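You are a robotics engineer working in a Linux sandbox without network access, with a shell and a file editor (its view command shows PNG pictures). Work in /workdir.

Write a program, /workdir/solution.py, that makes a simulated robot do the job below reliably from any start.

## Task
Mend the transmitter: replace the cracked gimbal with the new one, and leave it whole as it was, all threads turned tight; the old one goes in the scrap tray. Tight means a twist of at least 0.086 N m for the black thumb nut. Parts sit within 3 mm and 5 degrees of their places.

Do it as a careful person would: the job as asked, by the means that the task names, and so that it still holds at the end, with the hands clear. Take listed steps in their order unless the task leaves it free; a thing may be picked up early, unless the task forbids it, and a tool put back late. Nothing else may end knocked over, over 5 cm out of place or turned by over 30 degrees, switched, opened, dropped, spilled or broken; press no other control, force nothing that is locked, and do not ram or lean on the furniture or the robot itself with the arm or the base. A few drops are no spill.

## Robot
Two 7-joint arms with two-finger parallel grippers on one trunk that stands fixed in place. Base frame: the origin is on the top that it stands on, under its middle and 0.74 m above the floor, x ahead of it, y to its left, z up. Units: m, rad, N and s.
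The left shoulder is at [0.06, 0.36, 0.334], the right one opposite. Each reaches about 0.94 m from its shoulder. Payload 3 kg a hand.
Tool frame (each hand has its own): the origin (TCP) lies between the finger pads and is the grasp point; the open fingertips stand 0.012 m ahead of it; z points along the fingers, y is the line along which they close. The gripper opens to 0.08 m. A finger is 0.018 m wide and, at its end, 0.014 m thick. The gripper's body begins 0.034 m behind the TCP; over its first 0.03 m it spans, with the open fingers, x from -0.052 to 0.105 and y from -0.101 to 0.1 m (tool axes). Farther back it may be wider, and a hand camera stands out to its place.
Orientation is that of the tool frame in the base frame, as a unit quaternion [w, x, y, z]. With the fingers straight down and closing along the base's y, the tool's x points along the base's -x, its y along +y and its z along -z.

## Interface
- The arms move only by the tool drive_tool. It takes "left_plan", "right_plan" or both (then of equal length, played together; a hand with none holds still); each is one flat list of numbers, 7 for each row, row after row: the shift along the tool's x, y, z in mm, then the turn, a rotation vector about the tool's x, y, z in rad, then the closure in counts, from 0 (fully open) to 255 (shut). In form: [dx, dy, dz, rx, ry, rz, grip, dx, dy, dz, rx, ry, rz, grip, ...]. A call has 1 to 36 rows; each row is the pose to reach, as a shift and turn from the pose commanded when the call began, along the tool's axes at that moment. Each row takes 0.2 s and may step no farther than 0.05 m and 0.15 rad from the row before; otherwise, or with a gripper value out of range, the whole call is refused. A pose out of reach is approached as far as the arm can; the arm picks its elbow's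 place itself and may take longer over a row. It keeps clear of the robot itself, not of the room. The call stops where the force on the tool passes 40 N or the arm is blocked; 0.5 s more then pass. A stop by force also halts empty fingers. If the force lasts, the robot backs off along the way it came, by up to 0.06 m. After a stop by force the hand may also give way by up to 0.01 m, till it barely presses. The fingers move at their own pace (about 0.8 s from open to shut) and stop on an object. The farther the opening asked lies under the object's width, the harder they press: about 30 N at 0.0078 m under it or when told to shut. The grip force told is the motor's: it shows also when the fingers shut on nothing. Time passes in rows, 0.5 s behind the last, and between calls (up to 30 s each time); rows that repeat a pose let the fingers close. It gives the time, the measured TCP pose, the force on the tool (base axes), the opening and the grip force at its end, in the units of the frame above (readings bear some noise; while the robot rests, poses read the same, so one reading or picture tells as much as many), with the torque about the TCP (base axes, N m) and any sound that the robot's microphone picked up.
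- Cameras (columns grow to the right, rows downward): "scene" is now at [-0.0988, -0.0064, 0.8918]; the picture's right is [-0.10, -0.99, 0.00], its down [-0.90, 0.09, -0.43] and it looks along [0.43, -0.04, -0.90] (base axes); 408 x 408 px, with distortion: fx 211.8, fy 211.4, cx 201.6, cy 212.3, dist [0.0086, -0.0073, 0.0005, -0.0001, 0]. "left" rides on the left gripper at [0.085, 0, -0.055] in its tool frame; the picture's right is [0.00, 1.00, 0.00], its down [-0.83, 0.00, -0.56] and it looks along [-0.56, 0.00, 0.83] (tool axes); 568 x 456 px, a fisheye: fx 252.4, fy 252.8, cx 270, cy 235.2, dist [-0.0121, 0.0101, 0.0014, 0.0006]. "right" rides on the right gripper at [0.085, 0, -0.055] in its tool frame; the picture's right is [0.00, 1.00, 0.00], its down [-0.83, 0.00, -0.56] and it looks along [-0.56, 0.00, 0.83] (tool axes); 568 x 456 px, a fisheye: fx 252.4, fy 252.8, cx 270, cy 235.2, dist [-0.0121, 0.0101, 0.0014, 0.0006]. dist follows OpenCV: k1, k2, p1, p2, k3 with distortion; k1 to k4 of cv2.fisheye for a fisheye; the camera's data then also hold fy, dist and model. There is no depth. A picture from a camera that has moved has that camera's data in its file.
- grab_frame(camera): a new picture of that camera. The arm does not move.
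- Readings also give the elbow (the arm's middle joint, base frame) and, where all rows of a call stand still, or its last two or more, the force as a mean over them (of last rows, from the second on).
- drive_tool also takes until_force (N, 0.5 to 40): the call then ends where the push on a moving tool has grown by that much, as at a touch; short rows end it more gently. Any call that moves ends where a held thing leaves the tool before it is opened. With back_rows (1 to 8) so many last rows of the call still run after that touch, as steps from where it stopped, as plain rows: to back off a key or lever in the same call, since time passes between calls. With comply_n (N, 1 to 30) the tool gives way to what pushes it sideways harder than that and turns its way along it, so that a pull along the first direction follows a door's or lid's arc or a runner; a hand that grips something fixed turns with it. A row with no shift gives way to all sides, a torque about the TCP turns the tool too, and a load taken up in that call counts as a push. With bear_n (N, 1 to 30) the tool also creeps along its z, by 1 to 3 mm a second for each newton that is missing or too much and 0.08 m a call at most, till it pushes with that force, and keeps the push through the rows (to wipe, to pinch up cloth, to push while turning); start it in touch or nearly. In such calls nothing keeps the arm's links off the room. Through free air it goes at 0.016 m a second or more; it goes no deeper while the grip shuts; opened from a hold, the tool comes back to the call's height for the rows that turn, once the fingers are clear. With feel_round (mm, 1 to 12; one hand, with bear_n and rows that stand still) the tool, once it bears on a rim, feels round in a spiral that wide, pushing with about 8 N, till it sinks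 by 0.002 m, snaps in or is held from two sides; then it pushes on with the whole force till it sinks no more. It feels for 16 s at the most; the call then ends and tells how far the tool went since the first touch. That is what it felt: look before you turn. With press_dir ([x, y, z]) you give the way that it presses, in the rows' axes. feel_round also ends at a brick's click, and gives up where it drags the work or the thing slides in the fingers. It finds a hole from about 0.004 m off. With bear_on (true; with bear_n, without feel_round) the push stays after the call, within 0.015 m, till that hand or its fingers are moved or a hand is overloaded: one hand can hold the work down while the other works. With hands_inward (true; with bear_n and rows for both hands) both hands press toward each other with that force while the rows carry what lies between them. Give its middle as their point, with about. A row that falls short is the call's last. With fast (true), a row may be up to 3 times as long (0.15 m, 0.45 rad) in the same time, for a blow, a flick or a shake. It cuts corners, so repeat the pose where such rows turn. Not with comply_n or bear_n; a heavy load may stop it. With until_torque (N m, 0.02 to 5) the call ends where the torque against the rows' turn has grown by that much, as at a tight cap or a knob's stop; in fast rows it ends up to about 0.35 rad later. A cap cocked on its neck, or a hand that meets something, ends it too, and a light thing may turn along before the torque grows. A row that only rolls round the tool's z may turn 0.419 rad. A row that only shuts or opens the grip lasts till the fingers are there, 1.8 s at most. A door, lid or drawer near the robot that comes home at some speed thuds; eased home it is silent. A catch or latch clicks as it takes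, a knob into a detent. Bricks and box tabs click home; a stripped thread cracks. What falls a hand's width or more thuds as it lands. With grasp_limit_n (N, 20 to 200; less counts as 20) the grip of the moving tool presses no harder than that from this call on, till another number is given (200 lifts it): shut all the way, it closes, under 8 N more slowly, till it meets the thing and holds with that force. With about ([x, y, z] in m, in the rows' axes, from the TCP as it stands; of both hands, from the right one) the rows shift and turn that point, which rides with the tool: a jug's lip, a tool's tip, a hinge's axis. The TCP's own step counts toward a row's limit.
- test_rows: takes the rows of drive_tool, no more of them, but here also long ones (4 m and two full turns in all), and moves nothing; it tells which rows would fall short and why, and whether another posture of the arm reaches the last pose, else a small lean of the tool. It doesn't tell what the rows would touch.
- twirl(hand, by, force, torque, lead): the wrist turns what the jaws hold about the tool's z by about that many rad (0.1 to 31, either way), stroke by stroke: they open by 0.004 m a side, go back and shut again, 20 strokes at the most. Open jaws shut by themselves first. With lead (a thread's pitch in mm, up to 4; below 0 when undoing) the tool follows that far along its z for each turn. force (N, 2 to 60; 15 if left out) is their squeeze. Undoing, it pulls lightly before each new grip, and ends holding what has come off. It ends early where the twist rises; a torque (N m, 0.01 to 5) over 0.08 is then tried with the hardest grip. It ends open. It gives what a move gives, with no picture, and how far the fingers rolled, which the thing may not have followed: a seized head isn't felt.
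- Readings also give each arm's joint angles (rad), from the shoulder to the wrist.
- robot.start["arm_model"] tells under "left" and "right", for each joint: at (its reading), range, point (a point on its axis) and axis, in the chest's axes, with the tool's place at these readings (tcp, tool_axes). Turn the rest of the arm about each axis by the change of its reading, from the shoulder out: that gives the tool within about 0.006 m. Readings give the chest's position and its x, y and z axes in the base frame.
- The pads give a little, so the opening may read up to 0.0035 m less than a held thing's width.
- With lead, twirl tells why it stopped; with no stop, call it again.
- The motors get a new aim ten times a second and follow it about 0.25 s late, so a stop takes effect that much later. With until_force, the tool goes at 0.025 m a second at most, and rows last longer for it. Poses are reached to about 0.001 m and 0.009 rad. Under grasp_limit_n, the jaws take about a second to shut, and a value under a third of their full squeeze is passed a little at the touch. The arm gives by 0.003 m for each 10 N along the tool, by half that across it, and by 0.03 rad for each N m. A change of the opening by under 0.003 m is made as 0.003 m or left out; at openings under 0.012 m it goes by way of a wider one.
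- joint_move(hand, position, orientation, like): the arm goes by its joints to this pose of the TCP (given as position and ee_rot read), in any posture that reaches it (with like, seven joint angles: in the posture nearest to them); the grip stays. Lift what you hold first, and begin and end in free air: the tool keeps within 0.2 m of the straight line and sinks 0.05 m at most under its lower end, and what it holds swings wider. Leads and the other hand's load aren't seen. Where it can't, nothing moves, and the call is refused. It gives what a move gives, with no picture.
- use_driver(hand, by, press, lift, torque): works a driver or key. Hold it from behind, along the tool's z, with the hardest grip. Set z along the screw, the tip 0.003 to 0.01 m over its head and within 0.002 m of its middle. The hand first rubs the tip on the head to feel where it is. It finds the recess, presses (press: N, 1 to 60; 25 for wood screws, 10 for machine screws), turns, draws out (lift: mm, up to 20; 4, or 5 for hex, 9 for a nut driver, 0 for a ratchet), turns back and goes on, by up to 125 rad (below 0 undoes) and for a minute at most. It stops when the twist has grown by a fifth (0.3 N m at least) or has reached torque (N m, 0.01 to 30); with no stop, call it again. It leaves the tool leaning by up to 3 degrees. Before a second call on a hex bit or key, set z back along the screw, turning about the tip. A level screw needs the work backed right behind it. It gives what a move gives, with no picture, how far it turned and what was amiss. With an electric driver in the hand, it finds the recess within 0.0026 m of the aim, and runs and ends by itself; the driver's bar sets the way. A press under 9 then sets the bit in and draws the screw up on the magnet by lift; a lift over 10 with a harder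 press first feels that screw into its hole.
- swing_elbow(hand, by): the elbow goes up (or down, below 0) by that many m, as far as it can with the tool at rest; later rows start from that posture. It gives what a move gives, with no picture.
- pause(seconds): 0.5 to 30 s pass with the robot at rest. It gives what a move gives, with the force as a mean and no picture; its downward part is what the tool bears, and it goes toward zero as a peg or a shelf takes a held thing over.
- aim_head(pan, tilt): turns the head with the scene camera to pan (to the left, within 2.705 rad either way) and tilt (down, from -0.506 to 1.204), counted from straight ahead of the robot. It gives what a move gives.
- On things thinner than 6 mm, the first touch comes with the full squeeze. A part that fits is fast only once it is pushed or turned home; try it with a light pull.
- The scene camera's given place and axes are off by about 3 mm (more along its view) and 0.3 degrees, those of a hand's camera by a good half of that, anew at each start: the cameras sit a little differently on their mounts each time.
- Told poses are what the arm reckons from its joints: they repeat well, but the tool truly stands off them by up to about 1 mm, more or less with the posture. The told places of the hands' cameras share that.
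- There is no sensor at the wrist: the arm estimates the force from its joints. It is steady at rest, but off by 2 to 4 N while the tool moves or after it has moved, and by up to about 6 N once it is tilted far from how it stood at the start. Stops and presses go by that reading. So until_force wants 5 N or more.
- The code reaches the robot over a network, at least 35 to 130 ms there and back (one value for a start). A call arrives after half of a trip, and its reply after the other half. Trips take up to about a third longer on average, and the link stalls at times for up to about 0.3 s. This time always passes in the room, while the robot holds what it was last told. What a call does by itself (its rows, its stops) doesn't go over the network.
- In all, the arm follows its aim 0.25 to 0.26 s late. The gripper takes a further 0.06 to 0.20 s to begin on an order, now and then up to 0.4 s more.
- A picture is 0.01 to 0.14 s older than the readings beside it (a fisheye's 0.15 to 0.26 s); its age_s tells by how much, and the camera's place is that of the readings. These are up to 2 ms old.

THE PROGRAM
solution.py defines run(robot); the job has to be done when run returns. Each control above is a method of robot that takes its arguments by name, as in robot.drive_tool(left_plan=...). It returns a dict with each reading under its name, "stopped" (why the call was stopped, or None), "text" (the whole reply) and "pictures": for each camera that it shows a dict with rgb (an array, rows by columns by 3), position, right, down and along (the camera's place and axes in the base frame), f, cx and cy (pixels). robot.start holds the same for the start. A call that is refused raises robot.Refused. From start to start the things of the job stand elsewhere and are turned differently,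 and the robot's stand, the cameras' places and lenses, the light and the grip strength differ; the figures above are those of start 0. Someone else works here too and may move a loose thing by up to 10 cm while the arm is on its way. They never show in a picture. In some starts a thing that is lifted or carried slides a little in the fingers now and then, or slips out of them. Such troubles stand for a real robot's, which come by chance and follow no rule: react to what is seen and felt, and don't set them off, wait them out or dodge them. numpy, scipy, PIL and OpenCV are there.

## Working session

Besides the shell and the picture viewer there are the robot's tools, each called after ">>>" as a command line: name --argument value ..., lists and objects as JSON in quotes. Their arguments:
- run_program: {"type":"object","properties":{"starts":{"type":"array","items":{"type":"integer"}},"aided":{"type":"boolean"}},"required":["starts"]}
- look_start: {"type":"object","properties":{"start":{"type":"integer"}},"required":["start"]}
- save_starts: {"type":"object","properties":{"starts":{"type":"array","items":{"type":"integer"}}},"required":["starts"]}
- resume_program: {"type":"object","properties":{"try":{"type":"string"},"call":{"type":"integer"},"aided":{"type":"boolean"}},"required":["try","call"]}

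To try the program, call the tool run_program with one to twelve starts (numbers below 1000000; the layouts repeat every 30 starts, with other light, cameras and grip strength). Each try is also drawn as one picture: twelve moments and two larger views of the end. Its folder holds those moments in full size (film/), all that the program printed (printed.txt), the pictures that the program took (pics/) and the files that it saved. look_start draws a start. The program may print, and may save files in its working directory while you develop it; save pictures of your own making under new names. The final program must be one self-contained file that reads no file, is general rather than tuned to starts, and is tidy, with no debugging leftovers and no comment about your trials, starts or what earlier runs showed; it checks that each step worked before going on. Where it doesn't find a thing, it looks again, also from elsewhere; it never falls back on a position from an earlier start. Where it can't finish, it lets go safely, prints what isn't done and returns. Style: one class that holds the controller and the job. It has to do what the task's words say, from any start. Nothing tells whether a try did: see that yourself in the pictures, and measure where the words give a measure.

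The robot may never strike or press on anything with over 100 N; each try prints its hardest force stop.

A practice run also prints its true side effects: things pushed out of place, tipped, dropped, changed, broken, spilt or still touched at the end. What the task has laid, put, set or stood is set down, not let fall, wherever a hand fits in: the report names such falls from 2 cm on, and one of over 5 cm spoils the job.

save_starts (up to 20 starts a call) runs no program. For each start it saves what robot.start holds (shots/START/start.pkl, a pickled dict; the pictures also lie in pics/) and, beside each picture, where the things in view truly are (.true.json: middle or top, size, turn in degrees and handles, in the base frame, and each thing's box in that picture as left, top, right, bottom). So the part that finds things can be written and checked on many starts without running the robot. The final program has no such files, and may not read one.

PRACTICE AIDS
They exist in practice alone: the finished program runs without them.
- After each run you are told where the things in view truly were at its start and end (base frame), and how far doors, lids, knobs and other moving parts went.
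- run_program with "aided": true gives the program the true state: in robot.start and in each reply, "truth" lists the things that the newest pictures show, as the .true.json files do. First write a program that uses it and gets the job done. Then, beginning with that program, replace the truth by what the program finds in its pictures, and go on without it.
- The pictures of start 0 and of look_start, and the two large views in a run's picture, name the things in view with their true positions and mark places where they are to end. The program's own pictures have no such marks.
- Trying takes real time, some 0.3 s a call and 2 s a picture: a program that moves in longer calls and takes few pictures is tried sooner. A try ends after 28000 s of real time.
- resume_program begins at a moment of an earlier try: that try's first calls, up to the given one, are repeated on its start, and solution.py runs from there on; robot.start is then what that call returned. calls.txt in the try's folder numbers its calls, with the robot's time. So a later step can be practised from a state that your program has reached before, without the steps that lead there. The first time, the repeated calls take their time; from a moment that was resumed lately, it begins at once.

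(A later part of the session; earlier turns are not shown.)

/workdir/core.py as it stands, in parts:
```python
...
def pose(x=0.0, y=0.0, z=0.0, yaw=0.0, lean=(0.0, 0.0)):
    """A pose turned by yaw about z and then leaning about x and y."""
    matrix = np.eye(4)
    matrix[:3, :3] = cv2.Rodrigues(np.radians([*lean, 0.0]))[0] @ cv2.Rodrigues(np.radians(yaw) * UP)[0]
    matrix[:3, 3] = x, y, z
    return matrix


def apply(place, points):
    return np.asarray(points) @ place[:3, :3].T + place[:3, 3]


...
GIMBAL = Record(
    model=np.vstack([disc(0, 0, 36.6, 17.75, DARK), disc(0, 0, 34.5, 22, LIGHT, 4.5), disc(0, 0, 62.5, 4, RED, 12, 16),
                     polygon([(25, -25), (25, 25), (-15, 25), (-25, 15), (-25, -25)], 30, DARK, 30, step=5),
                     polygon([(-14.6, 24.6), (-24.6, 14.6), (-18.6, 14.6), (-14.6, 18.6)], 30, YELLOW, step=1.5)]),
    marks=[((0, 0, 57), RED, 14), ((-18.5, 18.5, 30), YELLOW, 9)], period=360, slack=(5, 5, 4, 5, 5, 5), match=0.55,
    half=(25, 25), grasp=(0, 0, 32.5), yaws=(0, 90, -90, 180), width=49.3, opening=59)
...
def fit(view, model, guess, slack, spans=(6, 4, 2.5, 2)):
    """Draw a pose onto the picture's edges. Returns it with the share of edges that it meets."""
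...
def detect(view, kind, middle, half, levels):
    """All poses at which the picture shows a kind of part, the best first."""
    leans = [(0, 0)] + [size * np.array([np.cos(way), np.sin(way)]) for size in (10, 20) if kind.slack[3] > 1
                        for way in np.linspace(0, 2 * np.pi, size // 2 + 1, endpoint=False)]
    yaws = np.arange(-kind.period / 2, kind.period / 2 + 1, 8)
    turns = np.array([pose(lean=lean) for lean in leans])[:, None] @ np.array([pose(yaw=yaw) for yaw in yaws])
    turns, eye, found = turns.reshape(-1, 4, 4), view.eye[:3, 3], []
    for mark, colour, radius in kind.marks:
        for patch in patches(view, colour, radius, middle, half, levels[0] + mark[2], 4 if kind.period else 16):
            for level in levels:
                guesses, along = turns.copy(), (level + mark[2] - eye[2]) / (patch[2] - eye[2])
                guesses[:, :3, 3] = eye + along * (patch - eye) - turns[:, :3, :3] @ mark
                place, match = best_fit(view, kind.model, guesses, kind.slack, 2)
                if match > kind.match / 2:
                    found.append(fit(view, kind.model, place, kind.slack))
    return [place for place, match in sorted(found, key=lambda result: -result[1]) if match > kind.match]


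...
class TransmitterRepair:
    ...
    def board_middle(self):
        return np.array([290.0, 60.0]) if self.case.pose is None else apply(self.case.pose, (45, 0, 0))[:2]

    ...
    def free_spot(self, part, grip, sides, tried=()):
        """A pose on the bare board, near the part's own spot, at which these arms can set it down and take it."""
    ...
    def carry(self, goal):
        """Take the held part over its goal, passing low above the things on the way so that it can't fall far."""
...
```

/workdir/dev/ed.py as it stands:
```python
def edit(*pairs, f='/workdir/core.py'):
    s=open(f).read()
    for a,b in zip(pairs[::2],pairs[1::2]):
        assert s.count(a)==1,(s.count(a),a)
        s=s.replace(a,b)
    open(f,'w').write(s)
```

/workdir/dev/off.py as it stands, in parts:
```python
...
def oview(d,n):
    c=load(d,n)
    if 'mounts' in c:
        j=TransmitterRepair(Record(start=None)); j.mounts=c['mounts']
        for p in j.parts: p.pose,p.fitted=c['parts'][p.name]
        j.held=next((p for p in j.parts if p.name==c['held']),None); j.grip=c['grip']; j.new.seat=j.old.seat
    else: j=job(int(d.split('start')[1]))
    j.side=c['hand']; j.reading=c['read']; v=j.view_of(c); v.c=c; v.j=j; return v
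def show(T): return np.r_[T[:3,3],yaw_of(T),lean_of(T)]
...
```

```bash
cd /workdir && cat dev/hook.py dev/ed.py dev/lg.sh dev/ev.sh dev/off.py dev/t16.py; ls dev runs | head -120
```

```text
# ---- development hook ----
import pickle as _pk, traceback as _tb, sys as _sys
np.set_printoptions(precision=1, suppress=True, linewidth=200)
_log = open('log.txt', 'w', buffering=1)
def _show(T): return np.r_[T[:3, 3], yaw_of(T), lean_of(T)]
def _fmt(a):
    if isinstance(a, np.ndarray) and a.shape == (4, 4): return str(_show(a))
    if isinstance(a, Record): return getattr(a, 'name', 'view')
    if callable(a): return 'fn'
    if isinstance(a, float): return '%.1f' % a
    if isinstance(a, (tuple, list)): return '(' + ' '.join(map(_fmt, a)) + ')'
    return str(a)
_S = Record(depth=0, n=0, truth=[], job=None, calls=0, q=0)
def _say(*a): print('%6.1f' % _S.job.reading['t'], '  ' * _S.depth, *a, file=_log)
_NAMES = {'lower shell': 'transmitter lower shell', 'face shell': 'white face shell', 'right thumb nut': 'black thumb nut', 'left thumb nut': 'black thumb nut', 'good gimbal': 'right gimbal'}
def _err(part):
    ts = [t for t in _S.truth or [] if t['name'] == _NAMES.get(part.name, part.name) and 'centre' in t]
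    if not ts or part.pose is None: return ''
    c = apply(part.pose, (14 if part.kind is CASE else 0, 0, {id(CASE): 25.5, id(SHELL): 15.5, id(CLAMP): 7, id(GIMBAL): 31.5, id(NUT): 6, id(TRAY): 14}[id(part.kind)]))
    t = min(ts, key=lambda t: norm(np.array(t['centre']) * 1000 - c))
    return 'ERR %s yaw %.1f tilt %s' % (c - np.array(t['centre']) * 1000, wrap(yaw_of(part.pose) - t['yaw'] - 90), t.get('tilt'))
def _wrap(name):
    f = getattr(TransmitterRepair, name)
    def g(self, *a, **k):
        quiet = name in ('track', 'check_hold', 'can_reach', 'move')
        if not quiet: _say('>', name, *map(_fmt, a)); _S.depth += 1
        try: r = f(self, *a, **k)
        finally: _S.depth -= not quiet
        if name == 'track': _say('track', a[1].name, r, 'q %.2f' % _S.q, _fmt(a[1].pose), _err(a[1]))
        elif name == 'check_hold': _say('hold', self.held.name, r is not None, 'q %.2f' % _S.q, _fmt(inv(self.grip)), _fmt(self.held.pose), _err(self.held))
        elif name == 'move': _say('move', r, _fmt(a[-1]), 'off', _show(inv(a[-1]) @ self.hand()), 'F', self.reading[self.side + '_contact_force'], 'gap %.1f' % self.gap(), 'q', np.array(self.reading[self.side + '_joint angles']), '#%d' % _S.calls)
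        elif name == 'can_reach':
            if not r: _say('cannot reach', _fmt(a[-1]))
        else: _say('<', name, _fmt(r), *([_fmt(a[1].pose), _err(a[1])] if name == 'locate' else []))
        _S.q = 0
        return r
    setattr(TransmitterRepair, name, g)
for _n in 'move can_reach swing use_arm track locate survey check_hold choose_grip free_spot take lift let_go give_up_hold hover lower set_down insert set_held_aside fetch lies_at stroke_at spin reach_nut inspect unscrew set_aside scrap refit screw_on stand_up'.split():
    if hasattr(TransmitterRepair, _n): _wrap(_n)
_fit = fit
def fit(*a, **k):
    r = _fit(*a, **k); _S.q = max(_S.q, r[1]); return r
class _Spy:
    def __init__(s, r): s.r = r; s.start = r.start; s.Refused = r.Refused
    def __getattr__(s, name):
        def f(**k):
            _S.calls += 1
            try: o = getattr(s.r, name)(**k)
            except s.Refused as e: _say('REFUSED', name, e); raise
            if name == 'grab_frame':
                j = _S.job; _S.n += 1; _S.truth = o.get('truth')
                c = dict(o['pictures'][k['camera']], truth=_S.truth, hand=j.side, read={k: v for k, v in j.reading.items() if k not in ('pictures', 'truth', 'arm_model')},
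                         mounts=j.mounts, parts={p.name: (p.pose, p.fitted) for p in j.parts}, held=j.held and j.held.name, grip=j.grip)
                _pk.dump(c, open('p%02d.pkl' % _S.n, 'wb')); _say('PIC', _S.n, '#%d' % _S.calls)
            else:
                ex = [l for l in o['text'].split('\n') if not l.startswith(('left_', 'right_', 'chest', 't:', 'head', 'every row', 'stops so far')) and 'joints allow' not in l]
                if ex or name in ('twirl', 'joint_move') or 'bear_n' in k or 'grasp_limit_n' in k:
                    h = _S.job.side
                    _say('  ', name, {a: b for a, b in k.items() if a in ('bear_n', 'feel_round', 'by')}, ex, *([np.array(o[h + '_position']) * 1000, 'gap', o[h + '_finger_gap'], o[h + '_grip_force'], 'F', o[h + '_contact_force'], 'q', np.array(o[h + '_joint angles']), '#%d' % _S.calls] if 'left_position' in o else []))
            return o
        return f
def run(robot):
    _S.job = TransmitterRepair(_Spy(robot))
    try: _S.job.run()
    except Exception: _say(_tb.format_exc()); print(_tb.format_exc()[-400:])
    print('t', _S.job.reading['t'], 'pics', _S.n, 'calls', _S.calls)
def edit(*pairs, f='/workdir/core.py'):
    s=open(f).read()
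    for a,b in zip(pairs[::2],pairs[1::2]):
        assert s.count(a)==1,(s.count(a),a)
        s=s.replace(a,b)
    open(f,'w').write(s)
#!/bin/bash
# lg.sh dir t0 t1
awk -v a=${2:-0} -v b=${3:-99999} '$1+0>=a && $1+0<=b' $1/log.txt | grep -v " move True\|> locate\|< locate True\|PIC \|test_rows\|< survey\|< swing\|> swing\|joint_move\|drive_tool {} \[\]\|let_go\|> hover\|< hover True\|> lower\|< lower True\|> lift\|< lift True\|> lies_at\|> free_spot\|> choose_grip\|changed by as much" | sed 's/  */ /g; s/\[ /[/g' | cut -c1-${4:-170}
#!/bin/bash
for d in /workdir/runs/$1_start*; do echo "== ${d##*/}"; sed 's/  */ /g; s/\[ /[/g' $d/log.txt | grep "track.*False\|hold.*False\|feel_round\|< take False\|< lift False\|lies_at False\|insert False\|set_down False\|passed its\|out of reach\|REFUSED\|leaves\|left the\|slid\|thud\|Traceback\|stand_up" | grep -v "q 0.00 None\|track lower shell False q 0.0" | cut -c1-${3:-130} | head -${2:-6}; done
"""offline helpers on core.py"""
import sys,pickle,glob,json,time
sys.path.insert(0,'/workdir'); sys.path.insert(0,'/workdir/dev')
from core import *
import core
from ortho import load,save,truth
np.set_printoptions(precision=1,suppress=True,linewidth=190)
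_J={}
def job(s):
    if s not in _J:
        st=pickle.load(open(f'/workdir/shots/{s}/start.pkl','rb'))
        j=TransmitterRepair(Record(start=st))
        for j.side in ('left','right'): j.view_of(st['pictures'][j.side])
        _J[s]=j
    return _J[s]
def oview(d,n):
    c=load(d,n)
    if 'mounts' in c:
        j=TransmitterRepair(Record(start=None)); j.mounts=c['mounts']
        for p in j.parts: p.pose,p.fitted=c['parts'][p.name]
        j.held=next((p for p in j.parts if p.name==c['held']),None); j.grip=c['grip']; j.new.seat=j.old.seat
    else: j=job(int(d.split('start')[1]))
    j.side=c['hand']; j.reading=c['read']; v=j.view_of(c); v.c=c; v.j=j; return v
def show(T): return np.r_[T[:3,3],yaw_of(T),lean_of(T)]
def overlay(v,items,scale=2,crop=True,gamma=0.8):
    im=cv2.resize((255*(v.rgb.clip(0,255)/255)**gamma).astype(np.uint8),None,fx=scale,fy=scale,interpolation=cv2.INTER_CUBIC); P=[]
    for model,T in items:
        _,px,o,seen=[a[0] for a in outline(v,model,T[None])]; c=contrast(v,model,px[None],o)[0]
        for p,s,k in zip(px,seen,c):
            q=((p+.5)*scale-.5).round().astype(int); P.append(q); cv2.circle(im,(int(q[0]),int(q[1])),1,(0,0,255) if not s else (0,255,0) if k>9 else (255,0,255),-1)
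    if crop and P:
        lo=np.clip(np.min(P,0)-20*scale,0,[500*scale,400*scale]); hi=np.maximum(np.max(P,0)+20*scale,lo+10); im=im[lo[1]:hi[1],lo[0]:hi[0]]
    return im[::-1,::-1].copy()
from off import *
for d,n,name in (('015_start4',63,'right thumb nut'),('013_start0',68,'left thumb nut'),('015_start7',2,'new gimbal'),('015_start10',2,'new gimbal'),('015_start35',2,'new gimbal'),('015_start1',2,'new gimbal'),('013_start0',41,'gimbal clamp'),('013_start0',41,'face shell'),('013_start0',41,'cracked gimbal')):
    v=oview(d,n); j=v.j; p=next(p for p in j.parts if p.name==name); old=p.pose; p.pose=None; t=time.time(); r=j.locate(v,p); print(d,name,r,r and show(p.pose),old is not None and show(old),'%.1fs'%(time.time()-t))
for p in j.parts[1:-1]:
    for fitted in (0,1):
        if fitted and p.seat is None: continue
        T=j.seat_of(p) if fitted else p.pose
        print(p.name,fitted,[round(j.clearance(T@pose(*p.kind.grasp,y),p),1) for y in p.kind.yaws])
t=time.time(); [j.clearance(T,p) for _ in range(100)]; print((time.time()-t)/100)
dev:
base.py
cams.py
core_015.py
ed.py
ev.sh
hook.py
lg.sh
mos.py
new_mid.txt
off.py
ortho.py
pk.py
t1.py
t10.py
t11.py
t12.py
t13.py
t14.py
t15.py
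t16.py
t2.py
t3.py
t4.py
t5.py
t6.py
t7.py
t8.py
t9.py
tune.py
util.py
vis.py

runs:
002_start1
004_start2
005_start2
006_start2
007_start2
008_start2
009_start2
010_start2
011_start10
011_start19
011_start28
011_start3
011_start5
011_start6
011_start7
011_start9
012_start0
012_start3
012_start5
012_start6
013_start0
013_start3
013_start5
013_start6
014_start1
014_start10
014_start13
014_start19
014_start22
014_start24
014_start28
014_start35
014_start36
014_start7
014_start8
014_start9
015_start1
015_start10
015_start11
015_start13
015_start19
015_start22
015_start24
015_start35
015_start36
015_start4
015_start7
015_start9
```

View /workdir/start0/pics/000_scene.png

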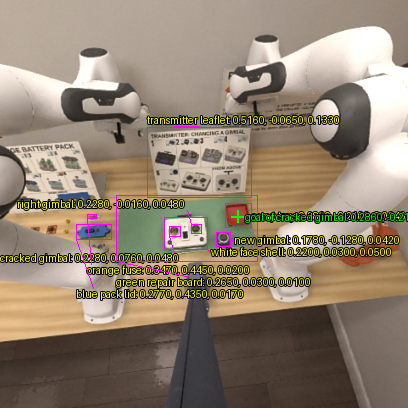

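```bash
cd /workdir && ls runs/015_start1 | head -20; ls runs/015_start1/film; cd dev && python3 t16.py; cat ortho.py; cat ../shots/0/pics/*scene*.true.json | head -c 5000
```

```text
calls.txt
film
film.png
log.txt
p01.pkl
p02.pkl
p03.pkl
p04.pkl
p05.pkl
p06.pkl
p07.pkl
p08.pkl
p09.pkl
p10.pkl
p11.pkl
p12.pkl
p13.pkl
p14.pkl
p15.pkl
p16.pkl
00_0s.png
01_24s.png
02_60s.png
03_110s.png
04_142s.png
05_183s.png
06_227s.png
07_283s.png
08_353s.png
09_490s.png
10_613s.png
11_744s.png
015_start4 right thumb nut True [307.7 -89.8  10.7   0.    0.    0. ] [ 398.5 -111.5   10.7    0.1   -0.     0. ] 0.4s
013_start0 left thumb nut True [325.1 229.8  11.   -0.   -0.    0. ] [347.5 168.7  10.9  -0.   -0.    0. ] 0.5s
015_start7 new gimbal True [ 188.4 -200.7    6.   -99.7   -0.2  -19.6] False 1.0s
015_start10 new gimbal True [180.  -69.9   7.8   8.1  -0.8 -15.7] False 0.9s
015_start35 new gimbal True [ 181.9 -224.     6.5  109.2   -0.5  -14.3] False 0.6s
015_start1 new gimbal True [ 155.1 -185.8   12.1  -43.1   -0.5   -0.4] False 0.8s
013_start0 gimbal clamp True [355.1  79.2  11.1  -0.1   0.7 -21.9] [353.2  77.7  10.2  -0.5   0.1   0.7] 0.3s
013_start0 face shell True [250.  226.2   9.3   0.1   0.1  -0.1] [249.8 224.6  10.2  -0.   -0.1  -0.1] 0.5s
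013_start0 cracked gimbal True [ 288.  -211.5   11.2   -0.9   -0.8   -0.1] [ 286.6 -209.5   13.7   -0.2   -0.5    0.3] 0.8s
face shell 0 [np.float64(37.1), np.float64(35.9)]
face shell 1 [np.float64(1.0), np.float64(1.0)]
gimbal clamp 0 [np.float64(7.6), np.float64(0.0)]
gimbal clamp 1 [np.float64(1.3), np.float64(1.3)]
right thumb nut 0 [np.float64(12.2), np.float64(0.0), np.float64(0.0), np.float64(0.0), np.float64(0.0), np.float64(0.0), np.float64(0.0), np.float64(0.0)]
right thumb nut 1 [np.float64(0.0), np.float64(0.0), np.float64(0.0), np.float64(0.0), np.float64(0.0), np.float64(0.0), np.float64(0.0), np.float64(0.0)]
left thumb nut 0 [np.float64(1.2), np.float64(0.0), np.float64(0.0), np.float64(0.0), np.float64(0.0), np.float64(0.0), np.float64(0.0), np.float64(0.0)]
left thumb nut 1 [np.float64(0.0), np.float64(0.0), np.float64(0.0), np.float64(0.0), np.float64(0.0), np.float64(0.0), np.float64(0.0), np.float64(0.0)]
cracked gimbal 0 [np.float64(4.3), np.float64(4.8), np.float64(4.8), np.float64(4.3)]
cracked gimbal 1 [np.float64(0.0), np.float64(0.0), np.float64(0.0), np.float64(0.0)]
good gimbal 0 [np.float64(2.5), np.float64(6.8), np.float64(3.9), np.float64(2.5)]
good gimbal 1 [np.float64(2.5), np.float64(6.8), np.float64(3.9), np.float64(2.5)]
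new gimbal 0 [np.float64(2.1), np.float64(4.8), np.float64(6.5), np.float64(2.1)]
new gimbal 1 [np.float64(2.5), np.float64(4.0), np.float64(6.8), np.float64(2.5)]
0.0002206563949584961
import pickle,numpy as np,cv2
from PIL import Image
def load(d,n): return pickle.load(open(f'/workdir/runs/{d}/p{int(n):02d}.pkl','rb'))
def proj(c,P):
    q=(P-c['position'])@np.array([c['right'],c['down'],c['along']]).T
    r=np.hypot(q[...,0],q[...,1])+1e-12; t=np.arctan2(r,q[...,2]); k=c['dist']; t2=t*t
    s=t*(1+t2*(k[0]+t2*(k[1]+t2*(k[2]+t2*k[3]))))/r
    return np.stack([c['cx']+c['f']*q[...,0]*s,c['cy']+c['fy']*q[...,1]*s],-1)
def ortho(c,o,hx,hy,res=0.00015,grid=0.01,ax=(1,0,0),ay=(0,1,0),gamma=1.0):
    xs=np.arange(hx,-hx,-res); ys=np.arange(hy,-hy,-res)
    P=np.array(o)+xs[:,None,None]*np.array(ax)+ys[None,:,None]*np.array(ay)
    uv=proj(c,P).astype(np.float32)
    im=cv2.remap(c['rgb'],uv[...,0],uv[...,1],cv2.INTER_CUBIC)
    im=(255*(im/255.)**gamma).astype(np.uint8)
    for g in np.arange(-30,31)*grid:
        i=int(round((hx-g)/res)); j=int(round((hy-g)/res))
        if 0<=i<len(xs): im[i,::4]=(0,255,255); cv2.putText(im,'%g'%round(g*1000,1),(2,i-2),0,0.4,(255,255,0))
        if 0<=j<len(ys): im[::4,j]=(0,255,255); cv2.putText(im,'%g'%round(g*1000,1),(j+2,12),0,0.4,(255,255,0))
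    return im
def save(ims,out,cols=2):
    w=max(i.shape[1] for i in ims);h=max(i.shape[0] for i in ims)
    M=np.zeros((h*((len(ims)+cols-1)//cols),w*cols,3),np.uint8)
    for k,i in enumerate(ims): M[h*(k//cols):h*(k//cols)+i.shape[0],w*(k%cols):w*(k%cols)+i.shape[1]]=i
    Image.fromarray(M).save(out)
def truth(c,n):
    return ([t for t in c['truth'] if t['name']==n and 'centre' in t]+[None])[0]
{"time_s": 0.0, "things": [{"name": "new gimbal", "centre": [0.178, -0.128, 0.042], "size": [0.05, 0.05, 0.063], "yaw": -90.0, "tilt": 0, "foot_top_z": [0.01, 0.073], "box": [216, 232, 230, 246]}, {"name": "right gimbal", "centre": [0.228, -0.016, 0.048], "size": [0.05, 0.05, 0.063], "yaw": -90.0, "tilt": 0, "foot_top_z": [0.016, 0.079], "box": [191, 224, 201, 233]}, {"name": "white face shell", "centre": [0.22, 0.03, 0.05], "size": [0.172, 0.126, 0.031], "yaw": -90.0, "tilt": 0, "foot_top_z": [0.034, 0.065], "box": [164, 217, 207, 249]}, {"name": "cracked gimbal", "centre": [0.228, 0.076, 0.048], "size": [0.05, 0.05, 0.063], "yaw": -90.0, "tilt": 0, "foot_top_z": [0.016, 0.079], "box": [169, 226, 180, 236]}, {"name": "scrap tray", "top": [0.286, -0.21, 0.014], "size": [0.09, 0.09], "yaw": 90.0}, {"name": "transmitter leaflet", "centre": [0.516, -0.065, 0.133], "size": [0.42, 0.193, 0.265], "yaw": -92.0, "tilt": 0, "foot_top_z": [0.0, 0.265], "box": [147, 127, 251, 197]}, {"name": "orange fuse", "centre": [0.347, 0.445, 0.02], "size": [0.029, 0.009, 0.033], "yaw": -90.0, "tilt": 0, "foot_top_z": [0.003, 0.036], "box": [87, 214, 96, 218]}, {"name": "scrap tray", "centre": [0.286, -0.21, 0.024], "size": [0.1, 0.1, 0.028], "yaw": -90.0, "tilt": 0, "foot_top_z": [0.01, 0.038], "box": [225, 203, 251, 227]}, {"name": "green repair board", "centre": [0.265, 0.03, 0.01], "size": [0.6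, 0.25, 0.02], "yaw": -90.0, "tilt": 0, "foot_top_z": [0.0, 0.02], "box": [116, 195, 257, 261]}, {"name": "blue pack lid", "centre": [0.277, 0.435, 0.017], "size": [0.142, 0.053, 0.034], "yaw": -90.0, "tilt": 0, "foot_top_z": [0.0, 0.034], "box": [76, 224, 111, 239]}]}
```

```bash
cd /workdir/dev && cat > e1.py <<'EOF'
from ed import edit
edit('''    """How near the points come to blocks (middle x, half x, half y, foot) that rise without end from a pose."""
''','''    """How far the points keep outside blocks (middle x, half x, half y, foot) that rise without end from a pose."""
''',
'''    return norm(np.maximum(outside, 0), axis=0).min()
''','''    return np.min(norm(np.maximum(outside, 0), axis=0) + np.minimum(np.max(outside, axis=0), 0))
''',
'''            if room > 0.5:
''','''            if room > -2:
''',
'''        wish = apply(self.case.pose, (*part.spot, 0))
''','''        for other in self.parts:
            if other.spot and other is not part:
                bare &= norm(points[..., :2] - other.pose[:2, 3], axis=-1) > other.kind.opening / 2 + 14
        wish = apply(self.case.pose, (*part.spot, 0))
''')
EOF
python3 e1.py
cat > t17.py <<'EOF'
from off import *
_f=core.fit
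for d,n,name in (('015_start7',2,'new gimbal'),('015_start10',2,'new gimbal'),('015_start35',2,'new gimbal'),('015_start1',2,'new gimbal'),('013_start0',41,'gimbal clamp'),('013_start0',41,'face shell'),('013_start3',41,'gimbal clamp'),('013_start5',41,'gimbal clamp')):
    v=oview(d,n); j=v.j; p=next(p for p in j.parts if p.name==name)
    R=detect(v,p.kind,j.board_middle()-(35,0),(175,360),j.case.pose[2,3]+np.array([0,-10,4,19,42]))
    print(d,name,p.pose is not None and show(p.pose))
    for T in R[:8]: print('   ',show(T),'%.2f'%fit(v,p.kind.model,T,p.kind.slack)[1])
EOF
python3 t17.py
```

```text
015_start7 new gimbal False
    [ 188.4 -200.7    6.   -99.7   -0.2  -19.6] 0.88
    [ 188.4 -200.6    6.2  -99.7   -0.2  -19.5] 0.88
    [ 188.5 -200.     7.3  -99.6   -0.2  -19.4] 0.89
    [ 188.4 -200.2    6.8  -99.7   -0.1  -19.4] 0.89
    [ 188.2 -201.4    4.9  -99.6   -0.2  -19.6] 0.89
    [ 188.5 -199.6    7.8  -99.5   -0.1  -19.3] 0.88
    [ 188.7 -198.7    9.2  -99.8   -0.   -19.3] 0.89
    [ 189.2 -194.8   14.6  -99.7    1.1  -18.8] 0.88
015_start10 new gimbal False
    [180.  -69.9   7.8   8.1  -0.8 -15.7] 0.82
    [179.6 -71.    5.9   7.9  -0.6 -15.7] 0.82
    [179.7 -70.9   6.    7.9  -0.6 -15.7] 0.82
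    [179.3 -72.7   2.8   7.6  -0.3 -15.8] 0.82
    [179.5 -71.6   4.7   7.8  -0.5 -15.7] 0.82
    [179.4 -72.    3.9   7.7  -0.3 -15.7] 0.82
    [280.7  80.8  -1.2  28.8   0.1   0.4] 0.65
    [278.5  82.7   7.2  33.9   0.3   0.9] 0.62
015_start35 new gimbal False
    [ 181.9 -224.     6.5  109.2   -0.5  -14.3] 0.76
    [ 181.5 -225.3    4.3  109.2   -0.2  -14.4] 0.76
    [ 181.7 -224.5    5.5  109.3   -0.3  -14.3] 0.76
    [279.6  27.9   1.4 119.8  -0.7   0.8] 0.66
    [280.8 -70.   -1.   45.2  -0.2   0. ] 0.65
    [278.6  26.8   6.1 -48.6  -0.8   0.8] 0.68
    [278.2  25.8   9.4 128.3  -1.1   0.6] 0.62
    [278.7 -68.3   6.5  46.2  -0.1   0.6] 0.61
015_start1 new gimbal False
    [ 155.1 -185.8   12.1  -43.1   -0.5   -0.4] 0.88
    [ 155.2 -185.4   12.6  -43.1   -0.5   -0.5] 0.88
    [ 154.6 -188.5    7.7  -43.1   -0.1   -0.1] 0.87
    [ 154.5 -188.9    7.   -43.     0.    -0.1] 0.87
    [ 154.6 -188.7    7.4  -43.1   -0.    -0.2] 0.87
    [ 154.6 -188.6    7.7  -43.1   -0.1   -0.1] 0.86
    [ 154.4 -189.7    5.8  -43.1    0.1   -0.1] 0.87
    [ 154.4 -189.8    5.7  -43.1    0.2   -0.1] 0.87
013_start0 gimbal clamp [353.2  77.7  10.2  -0.5   0.1   0.7]
    [355.1  79.2  11.1  -0.1   0.7 -21.9] 0.85
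    [356.   79.4   9.5  -0.2   0.3 -23. ] 0.85
    [355.4  79.3  10.5  -0.2   0.3 -22.5] 0.85
    [348.   77.5  24.4  -3.2  -7.8  -9.5] 0.70
013_start0 face shell [249.8 224.6  10.2  -0.   -0.1  -0.1]
    [250.  226.2   9.3   0.1   0.1  -0.1] 0.91
    [250.  226.3   9.2   0.1   0.2  -0.1] 0.91
    [250.  226.2   9.4   0.1   0.1  -0.1] 0.91
    [249.9 226.1   9.5   0.1   0.1  -0.1] 0.91
013_start3 gimbal clamp [403.5 185.7  10.5   0.1   0.1   0.2]
    [403.4 187.    9.5  -0.1   0.4   0.4] 0.84
    [403.5 187.    9.4  -0.1   0.4   0.3] 0.84
    [405.5 186.8  10.2  -0.8  -0.8  -8.5] 0.69
    [243.  481.9  -2.2   7.1 -25.4   6.2] 0.61
    [244.2 458.5   8.5  10.  -25.5   5.6] 0.57
    [242.9 449.6  12.9   4.5 -25.4   5.6] 0.48
013_start5 gimbal clamp [401.6  35.1   9.8   0.1  -0.1   1. ]
```

```bash
cd /workdir/dev && cat > e1.py <<'EOF'
from ed import edit
edit('''for size in (10, 20) if kind.slack[3] > 1
''','''for size in (10, 20) if kind is GIMBAL
''')
edit("give_up_hold hover lower","give_up_hold carry lower",f='/workdir/dev/hook.py')
EOF
python3 e1.py; python3 t16.py 2>&1 | sed 's/np.float64//g'; sed -i 's/> hover\\|< hover True/> carry\\|< carry True/' lg.sh; cat lg.sh
cat > t18.py <<'EOF'
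from off import *
# free_spot and carry offline
for d,n in (('015_start36',2),('015_start1',2),('015_start7',2),('015_start13',2)):
    v=oview(d,n+3); j=v.j; j.overview=oview(d,n).j and oview(d,n); j.can_reach=lambda *a:True
    print(d,show(j.case.pose))
    for p in (*j.nuts,j.shell,j.clamp):
        t=time.time(); s=j.free_spot(p,pose(*p.kind.grasp),['right']); print('  ',p.name,show(inv(j.case.pose)@s),'%.2fs'%(time.time()-t))
        j.held=p; j.grip=pose(*p.kind.grasp); h=pose(z=15)@p.pose@j.grip; j.hand=lambda:h
        def mv(*P,**k): print('      ',[int(q[2,3]) for q in P])
        j.move=mv; t=time.time(); j.carry(s); print('       %.2fs'%(time.time()-t)); p.pose=s; p.fitted=False
EOF
python3 t18.py
```

```text
015_start4 right thumb nut True [307.7 -89.8  10.7   0.    0.    0. ] [ 398.5 -111.5   10.7    0.1   -0.     0. ] 0.4s
013_start0 left thumb nut True [325.1 229.8  11.   -0.   -0.    0. ] [347.5 168.7  10.9  -0.   -0.    0. ] 0.3s
015_start7 new gimbal True [ 188.4 -200.7    6.   -99.7   -0.2  -19.6] False 1.3s
015_start10 new gimbal True [180.  -69.9   7.8   8.1  -0.8 -15.7] False 1.2s
015_start35 new gimbal True [ 181.9 -224.     6.5  109.2   -0.5  -14.3] False 1.0s
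015_start1 new gimbal True [ 155.1 -185.8   12.1  -43.1   -0.5   -0.4] False 1.3s
013_start0 gimbal clamp True [352.9  79.    9.4  -0.5   0.2  -0.4] [353.2  77.7  10.2  -0.5   0.1   0.7] 0.3s
013_start0 face shell True [250.  226.2   9.3   0.1   0.1  -0.1] [249.8 224.6  10.2  -0.   -0.1  -0.1] 0.3s
013_start0 cracked gimbal True [ 288.  -211.5   11.2   -0.9   -0.8   -0.1] [ 286.6 -209.5   13.7   -0.2   -0.5    0.3] 1.3s
face shell 0 [(37.1), (35.9)]
face shell 1 [(1.0), (1.0)]
gimbal clamp 0 [(7.6), (-29.8)]
gimbal clamp 1 [(1.3), (1.3)]
right thumb nut 0 [(12.2), (-20.5), (-24.9), (-17.2), (-25.5), (-18.0), (-24.8), (-20.6)]
right thumb nut 1 [(-1.5), (-1.5), (-1.5), (-1.5), (-1.5), (-1.5), (-1.5), (-1.5)]
left thumb nut 0 [(1.2), (-21.1), (-25.4), (-18.5), (-25.4), (-21.5), (-25.4), (-19.0)]
left thumb nut 1 [(-1.5), (-1.5), (-1.5), (-1.5), (-1.5), (-1.5), (-1.5), (-1.5)]
cracked gimbal 0 [(4.3), (4.8), (4.8), (4.3)]
cracked gimbal 1 [(-10.4), (-11.0), (-11.0), (-10.4)]
good gimbal 0 [(2.5), (6.8), (3.9), (2.5)]
good gimbal 1 [(2.5), (6.8), (3.9), (2.5)]
new gimbal 0 [(2.1), (4.8), (6.5), (2.1)]
new gimbal 1 [(2.5), (4.0), (6.8), (2.5)]
0.0004313540458679199
#!/bin/bash
# lg.sh dir t0 t1
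awk -v a=${2:-0} -v b=${3:-99999} '$1+0>=a && $1+0<=b' $1/log.txt | grep -v " move True\|> locate\|< locate True\|PIC \|test_rows\|< survey\|< swing\|> swing\|joint_move\|drive_tool {} \[\]\|let_go\|> carry\|< carry True\|> lower\|< lower True\|> lift\|< lift True\|> lies_at\|> free_spot\|> choose_grip\|changed by as much" | sed 's/  */ /g; s/\[ /[/g' | cut -c1-${4:-170}
015_start36 [219.2  29.4  10.6   0.2   0.    0. ]
   right thumb nut [ 128.6 -144.2    0.    -0.2    0.     0. ] 0.01s
       [102, 102, 102, 102, 102, 81, 81, 77, 73, 53, 49, 45]
       0.02s
   left thumb nut [128.8 -88.2   0.   -0.2   0.    0. ] 0.01s
       [108, 108, 108, 108, 108, 108, 104, 93, 93, 90, 82, 60, 60, 60]
       0.05s
   face shell [ 81.5 195.9   0.   -0.2   0.    0. ] 0.01s
       [127, 127, 127, 127, 127, 127, 127, 127, 127, 127, 125, 95, 81]
       0.07s
   gimbal clamp [133.2  83.8   0.   -0.2   0.    0. ] 0.01s
       [111, 111, 111, 110, 110, 85, 73, 65, 60, 60]
       0.03s
015_start1 [219.4  29.5  10.   -0.    0.    0. ]
   right thumb nut [ 129.1 -144.     0.     0.     0.     0. ] 0.01s
       [101, 101, 101, 101, 101, 81, 81, 77, 73, 53, 48, 44]
       0.02s
   left thumb nut [129.1 -92.    0.    0.    0.    0. ] 0.01s
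       [104, 104, 104, 104, 104, 104, 104, 93, 93, 89, 82, 60, 60, 60]
       0.04s
   face shell [ 28.9 196.    0.    0.    0.    0. ] 0.01s
       [126, 126, 126, 126, 126, 126, 126, 126, 125, 125, 103, 80]
       0.06s
   gimbal clamp [128.9 120.    0.    0.    0.    0. ] 0.01s
       [110, 110, 110, 110, 110, 106, 82, 67, 67, 59, 59]
       0.04s
015_start7 [269.1 -20.7  10.5   0.1   0.    0. ]
   right thumb nut [ 128.8 -144.1    0.    -0.1    0.     0. ] 0.01s
       [101, 101, 101, 101, 101, 81, 81, 77, 73, 53, 49, 45]
       0.02s
   left thumb nut [128.9 -88.1   0.   -0.1   0.    0. ] 0.01s
       [107, 107, 107, 107, 107, 107, 104, 93, 93, 90, 82, 60, 60, 60]
       0.05s
   face shell [ 25.3 196.    0.   -0.1   0.    0. ] 0.01s
       [127, 127, 127, 127, 127, 127, 126, 126, 125, 125, 103, 81]
       0.06s
   gimbal clamp [125.2 119.9   0.   -0.1   0.    0. ] 0.01s
       [111, 111, 111, 111, 111, 107, 83, 67, 67, 63, 59]
       0.03s
015_start13 [219.  130.3  10.4  -0.    0.    0. ]
   right thumb nut [ 129.1 -144.     0.     0.     0.     0. ] 0.01s
       [101, 101, 101, 101, 101, 81, 81, 77, 73, 53, 49, 45]
       0.02s
   left thumb nut [129.1 -92.    0.    0.    0.    0. ] 0.01s
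       [104, 104, 104, 104, 104, 104, 104, 93, 93, 90, 82, 60, 60, 60]
       0.04s
   face shell [ 72.9 196.    0.    0.    0.    0. ] 0.01s
       [127, 127, 127, 127, 127, 127, 127, 127, 127, 127, 125, 95, 81]
       0.07s
   gimbal clamp [132.9  96.    0.    0.    0.    0. ] 0.01s
       [111, 111, 111, 111, 111, 107, 79, 67, 67, 63, 63]
       0.03s
```

```bash
cd /workdir && cat core.py dev/hook.py > solution.py && cp core.py dev/core_016.py && python3 -c "import solution"
```

```text
(no output)
```

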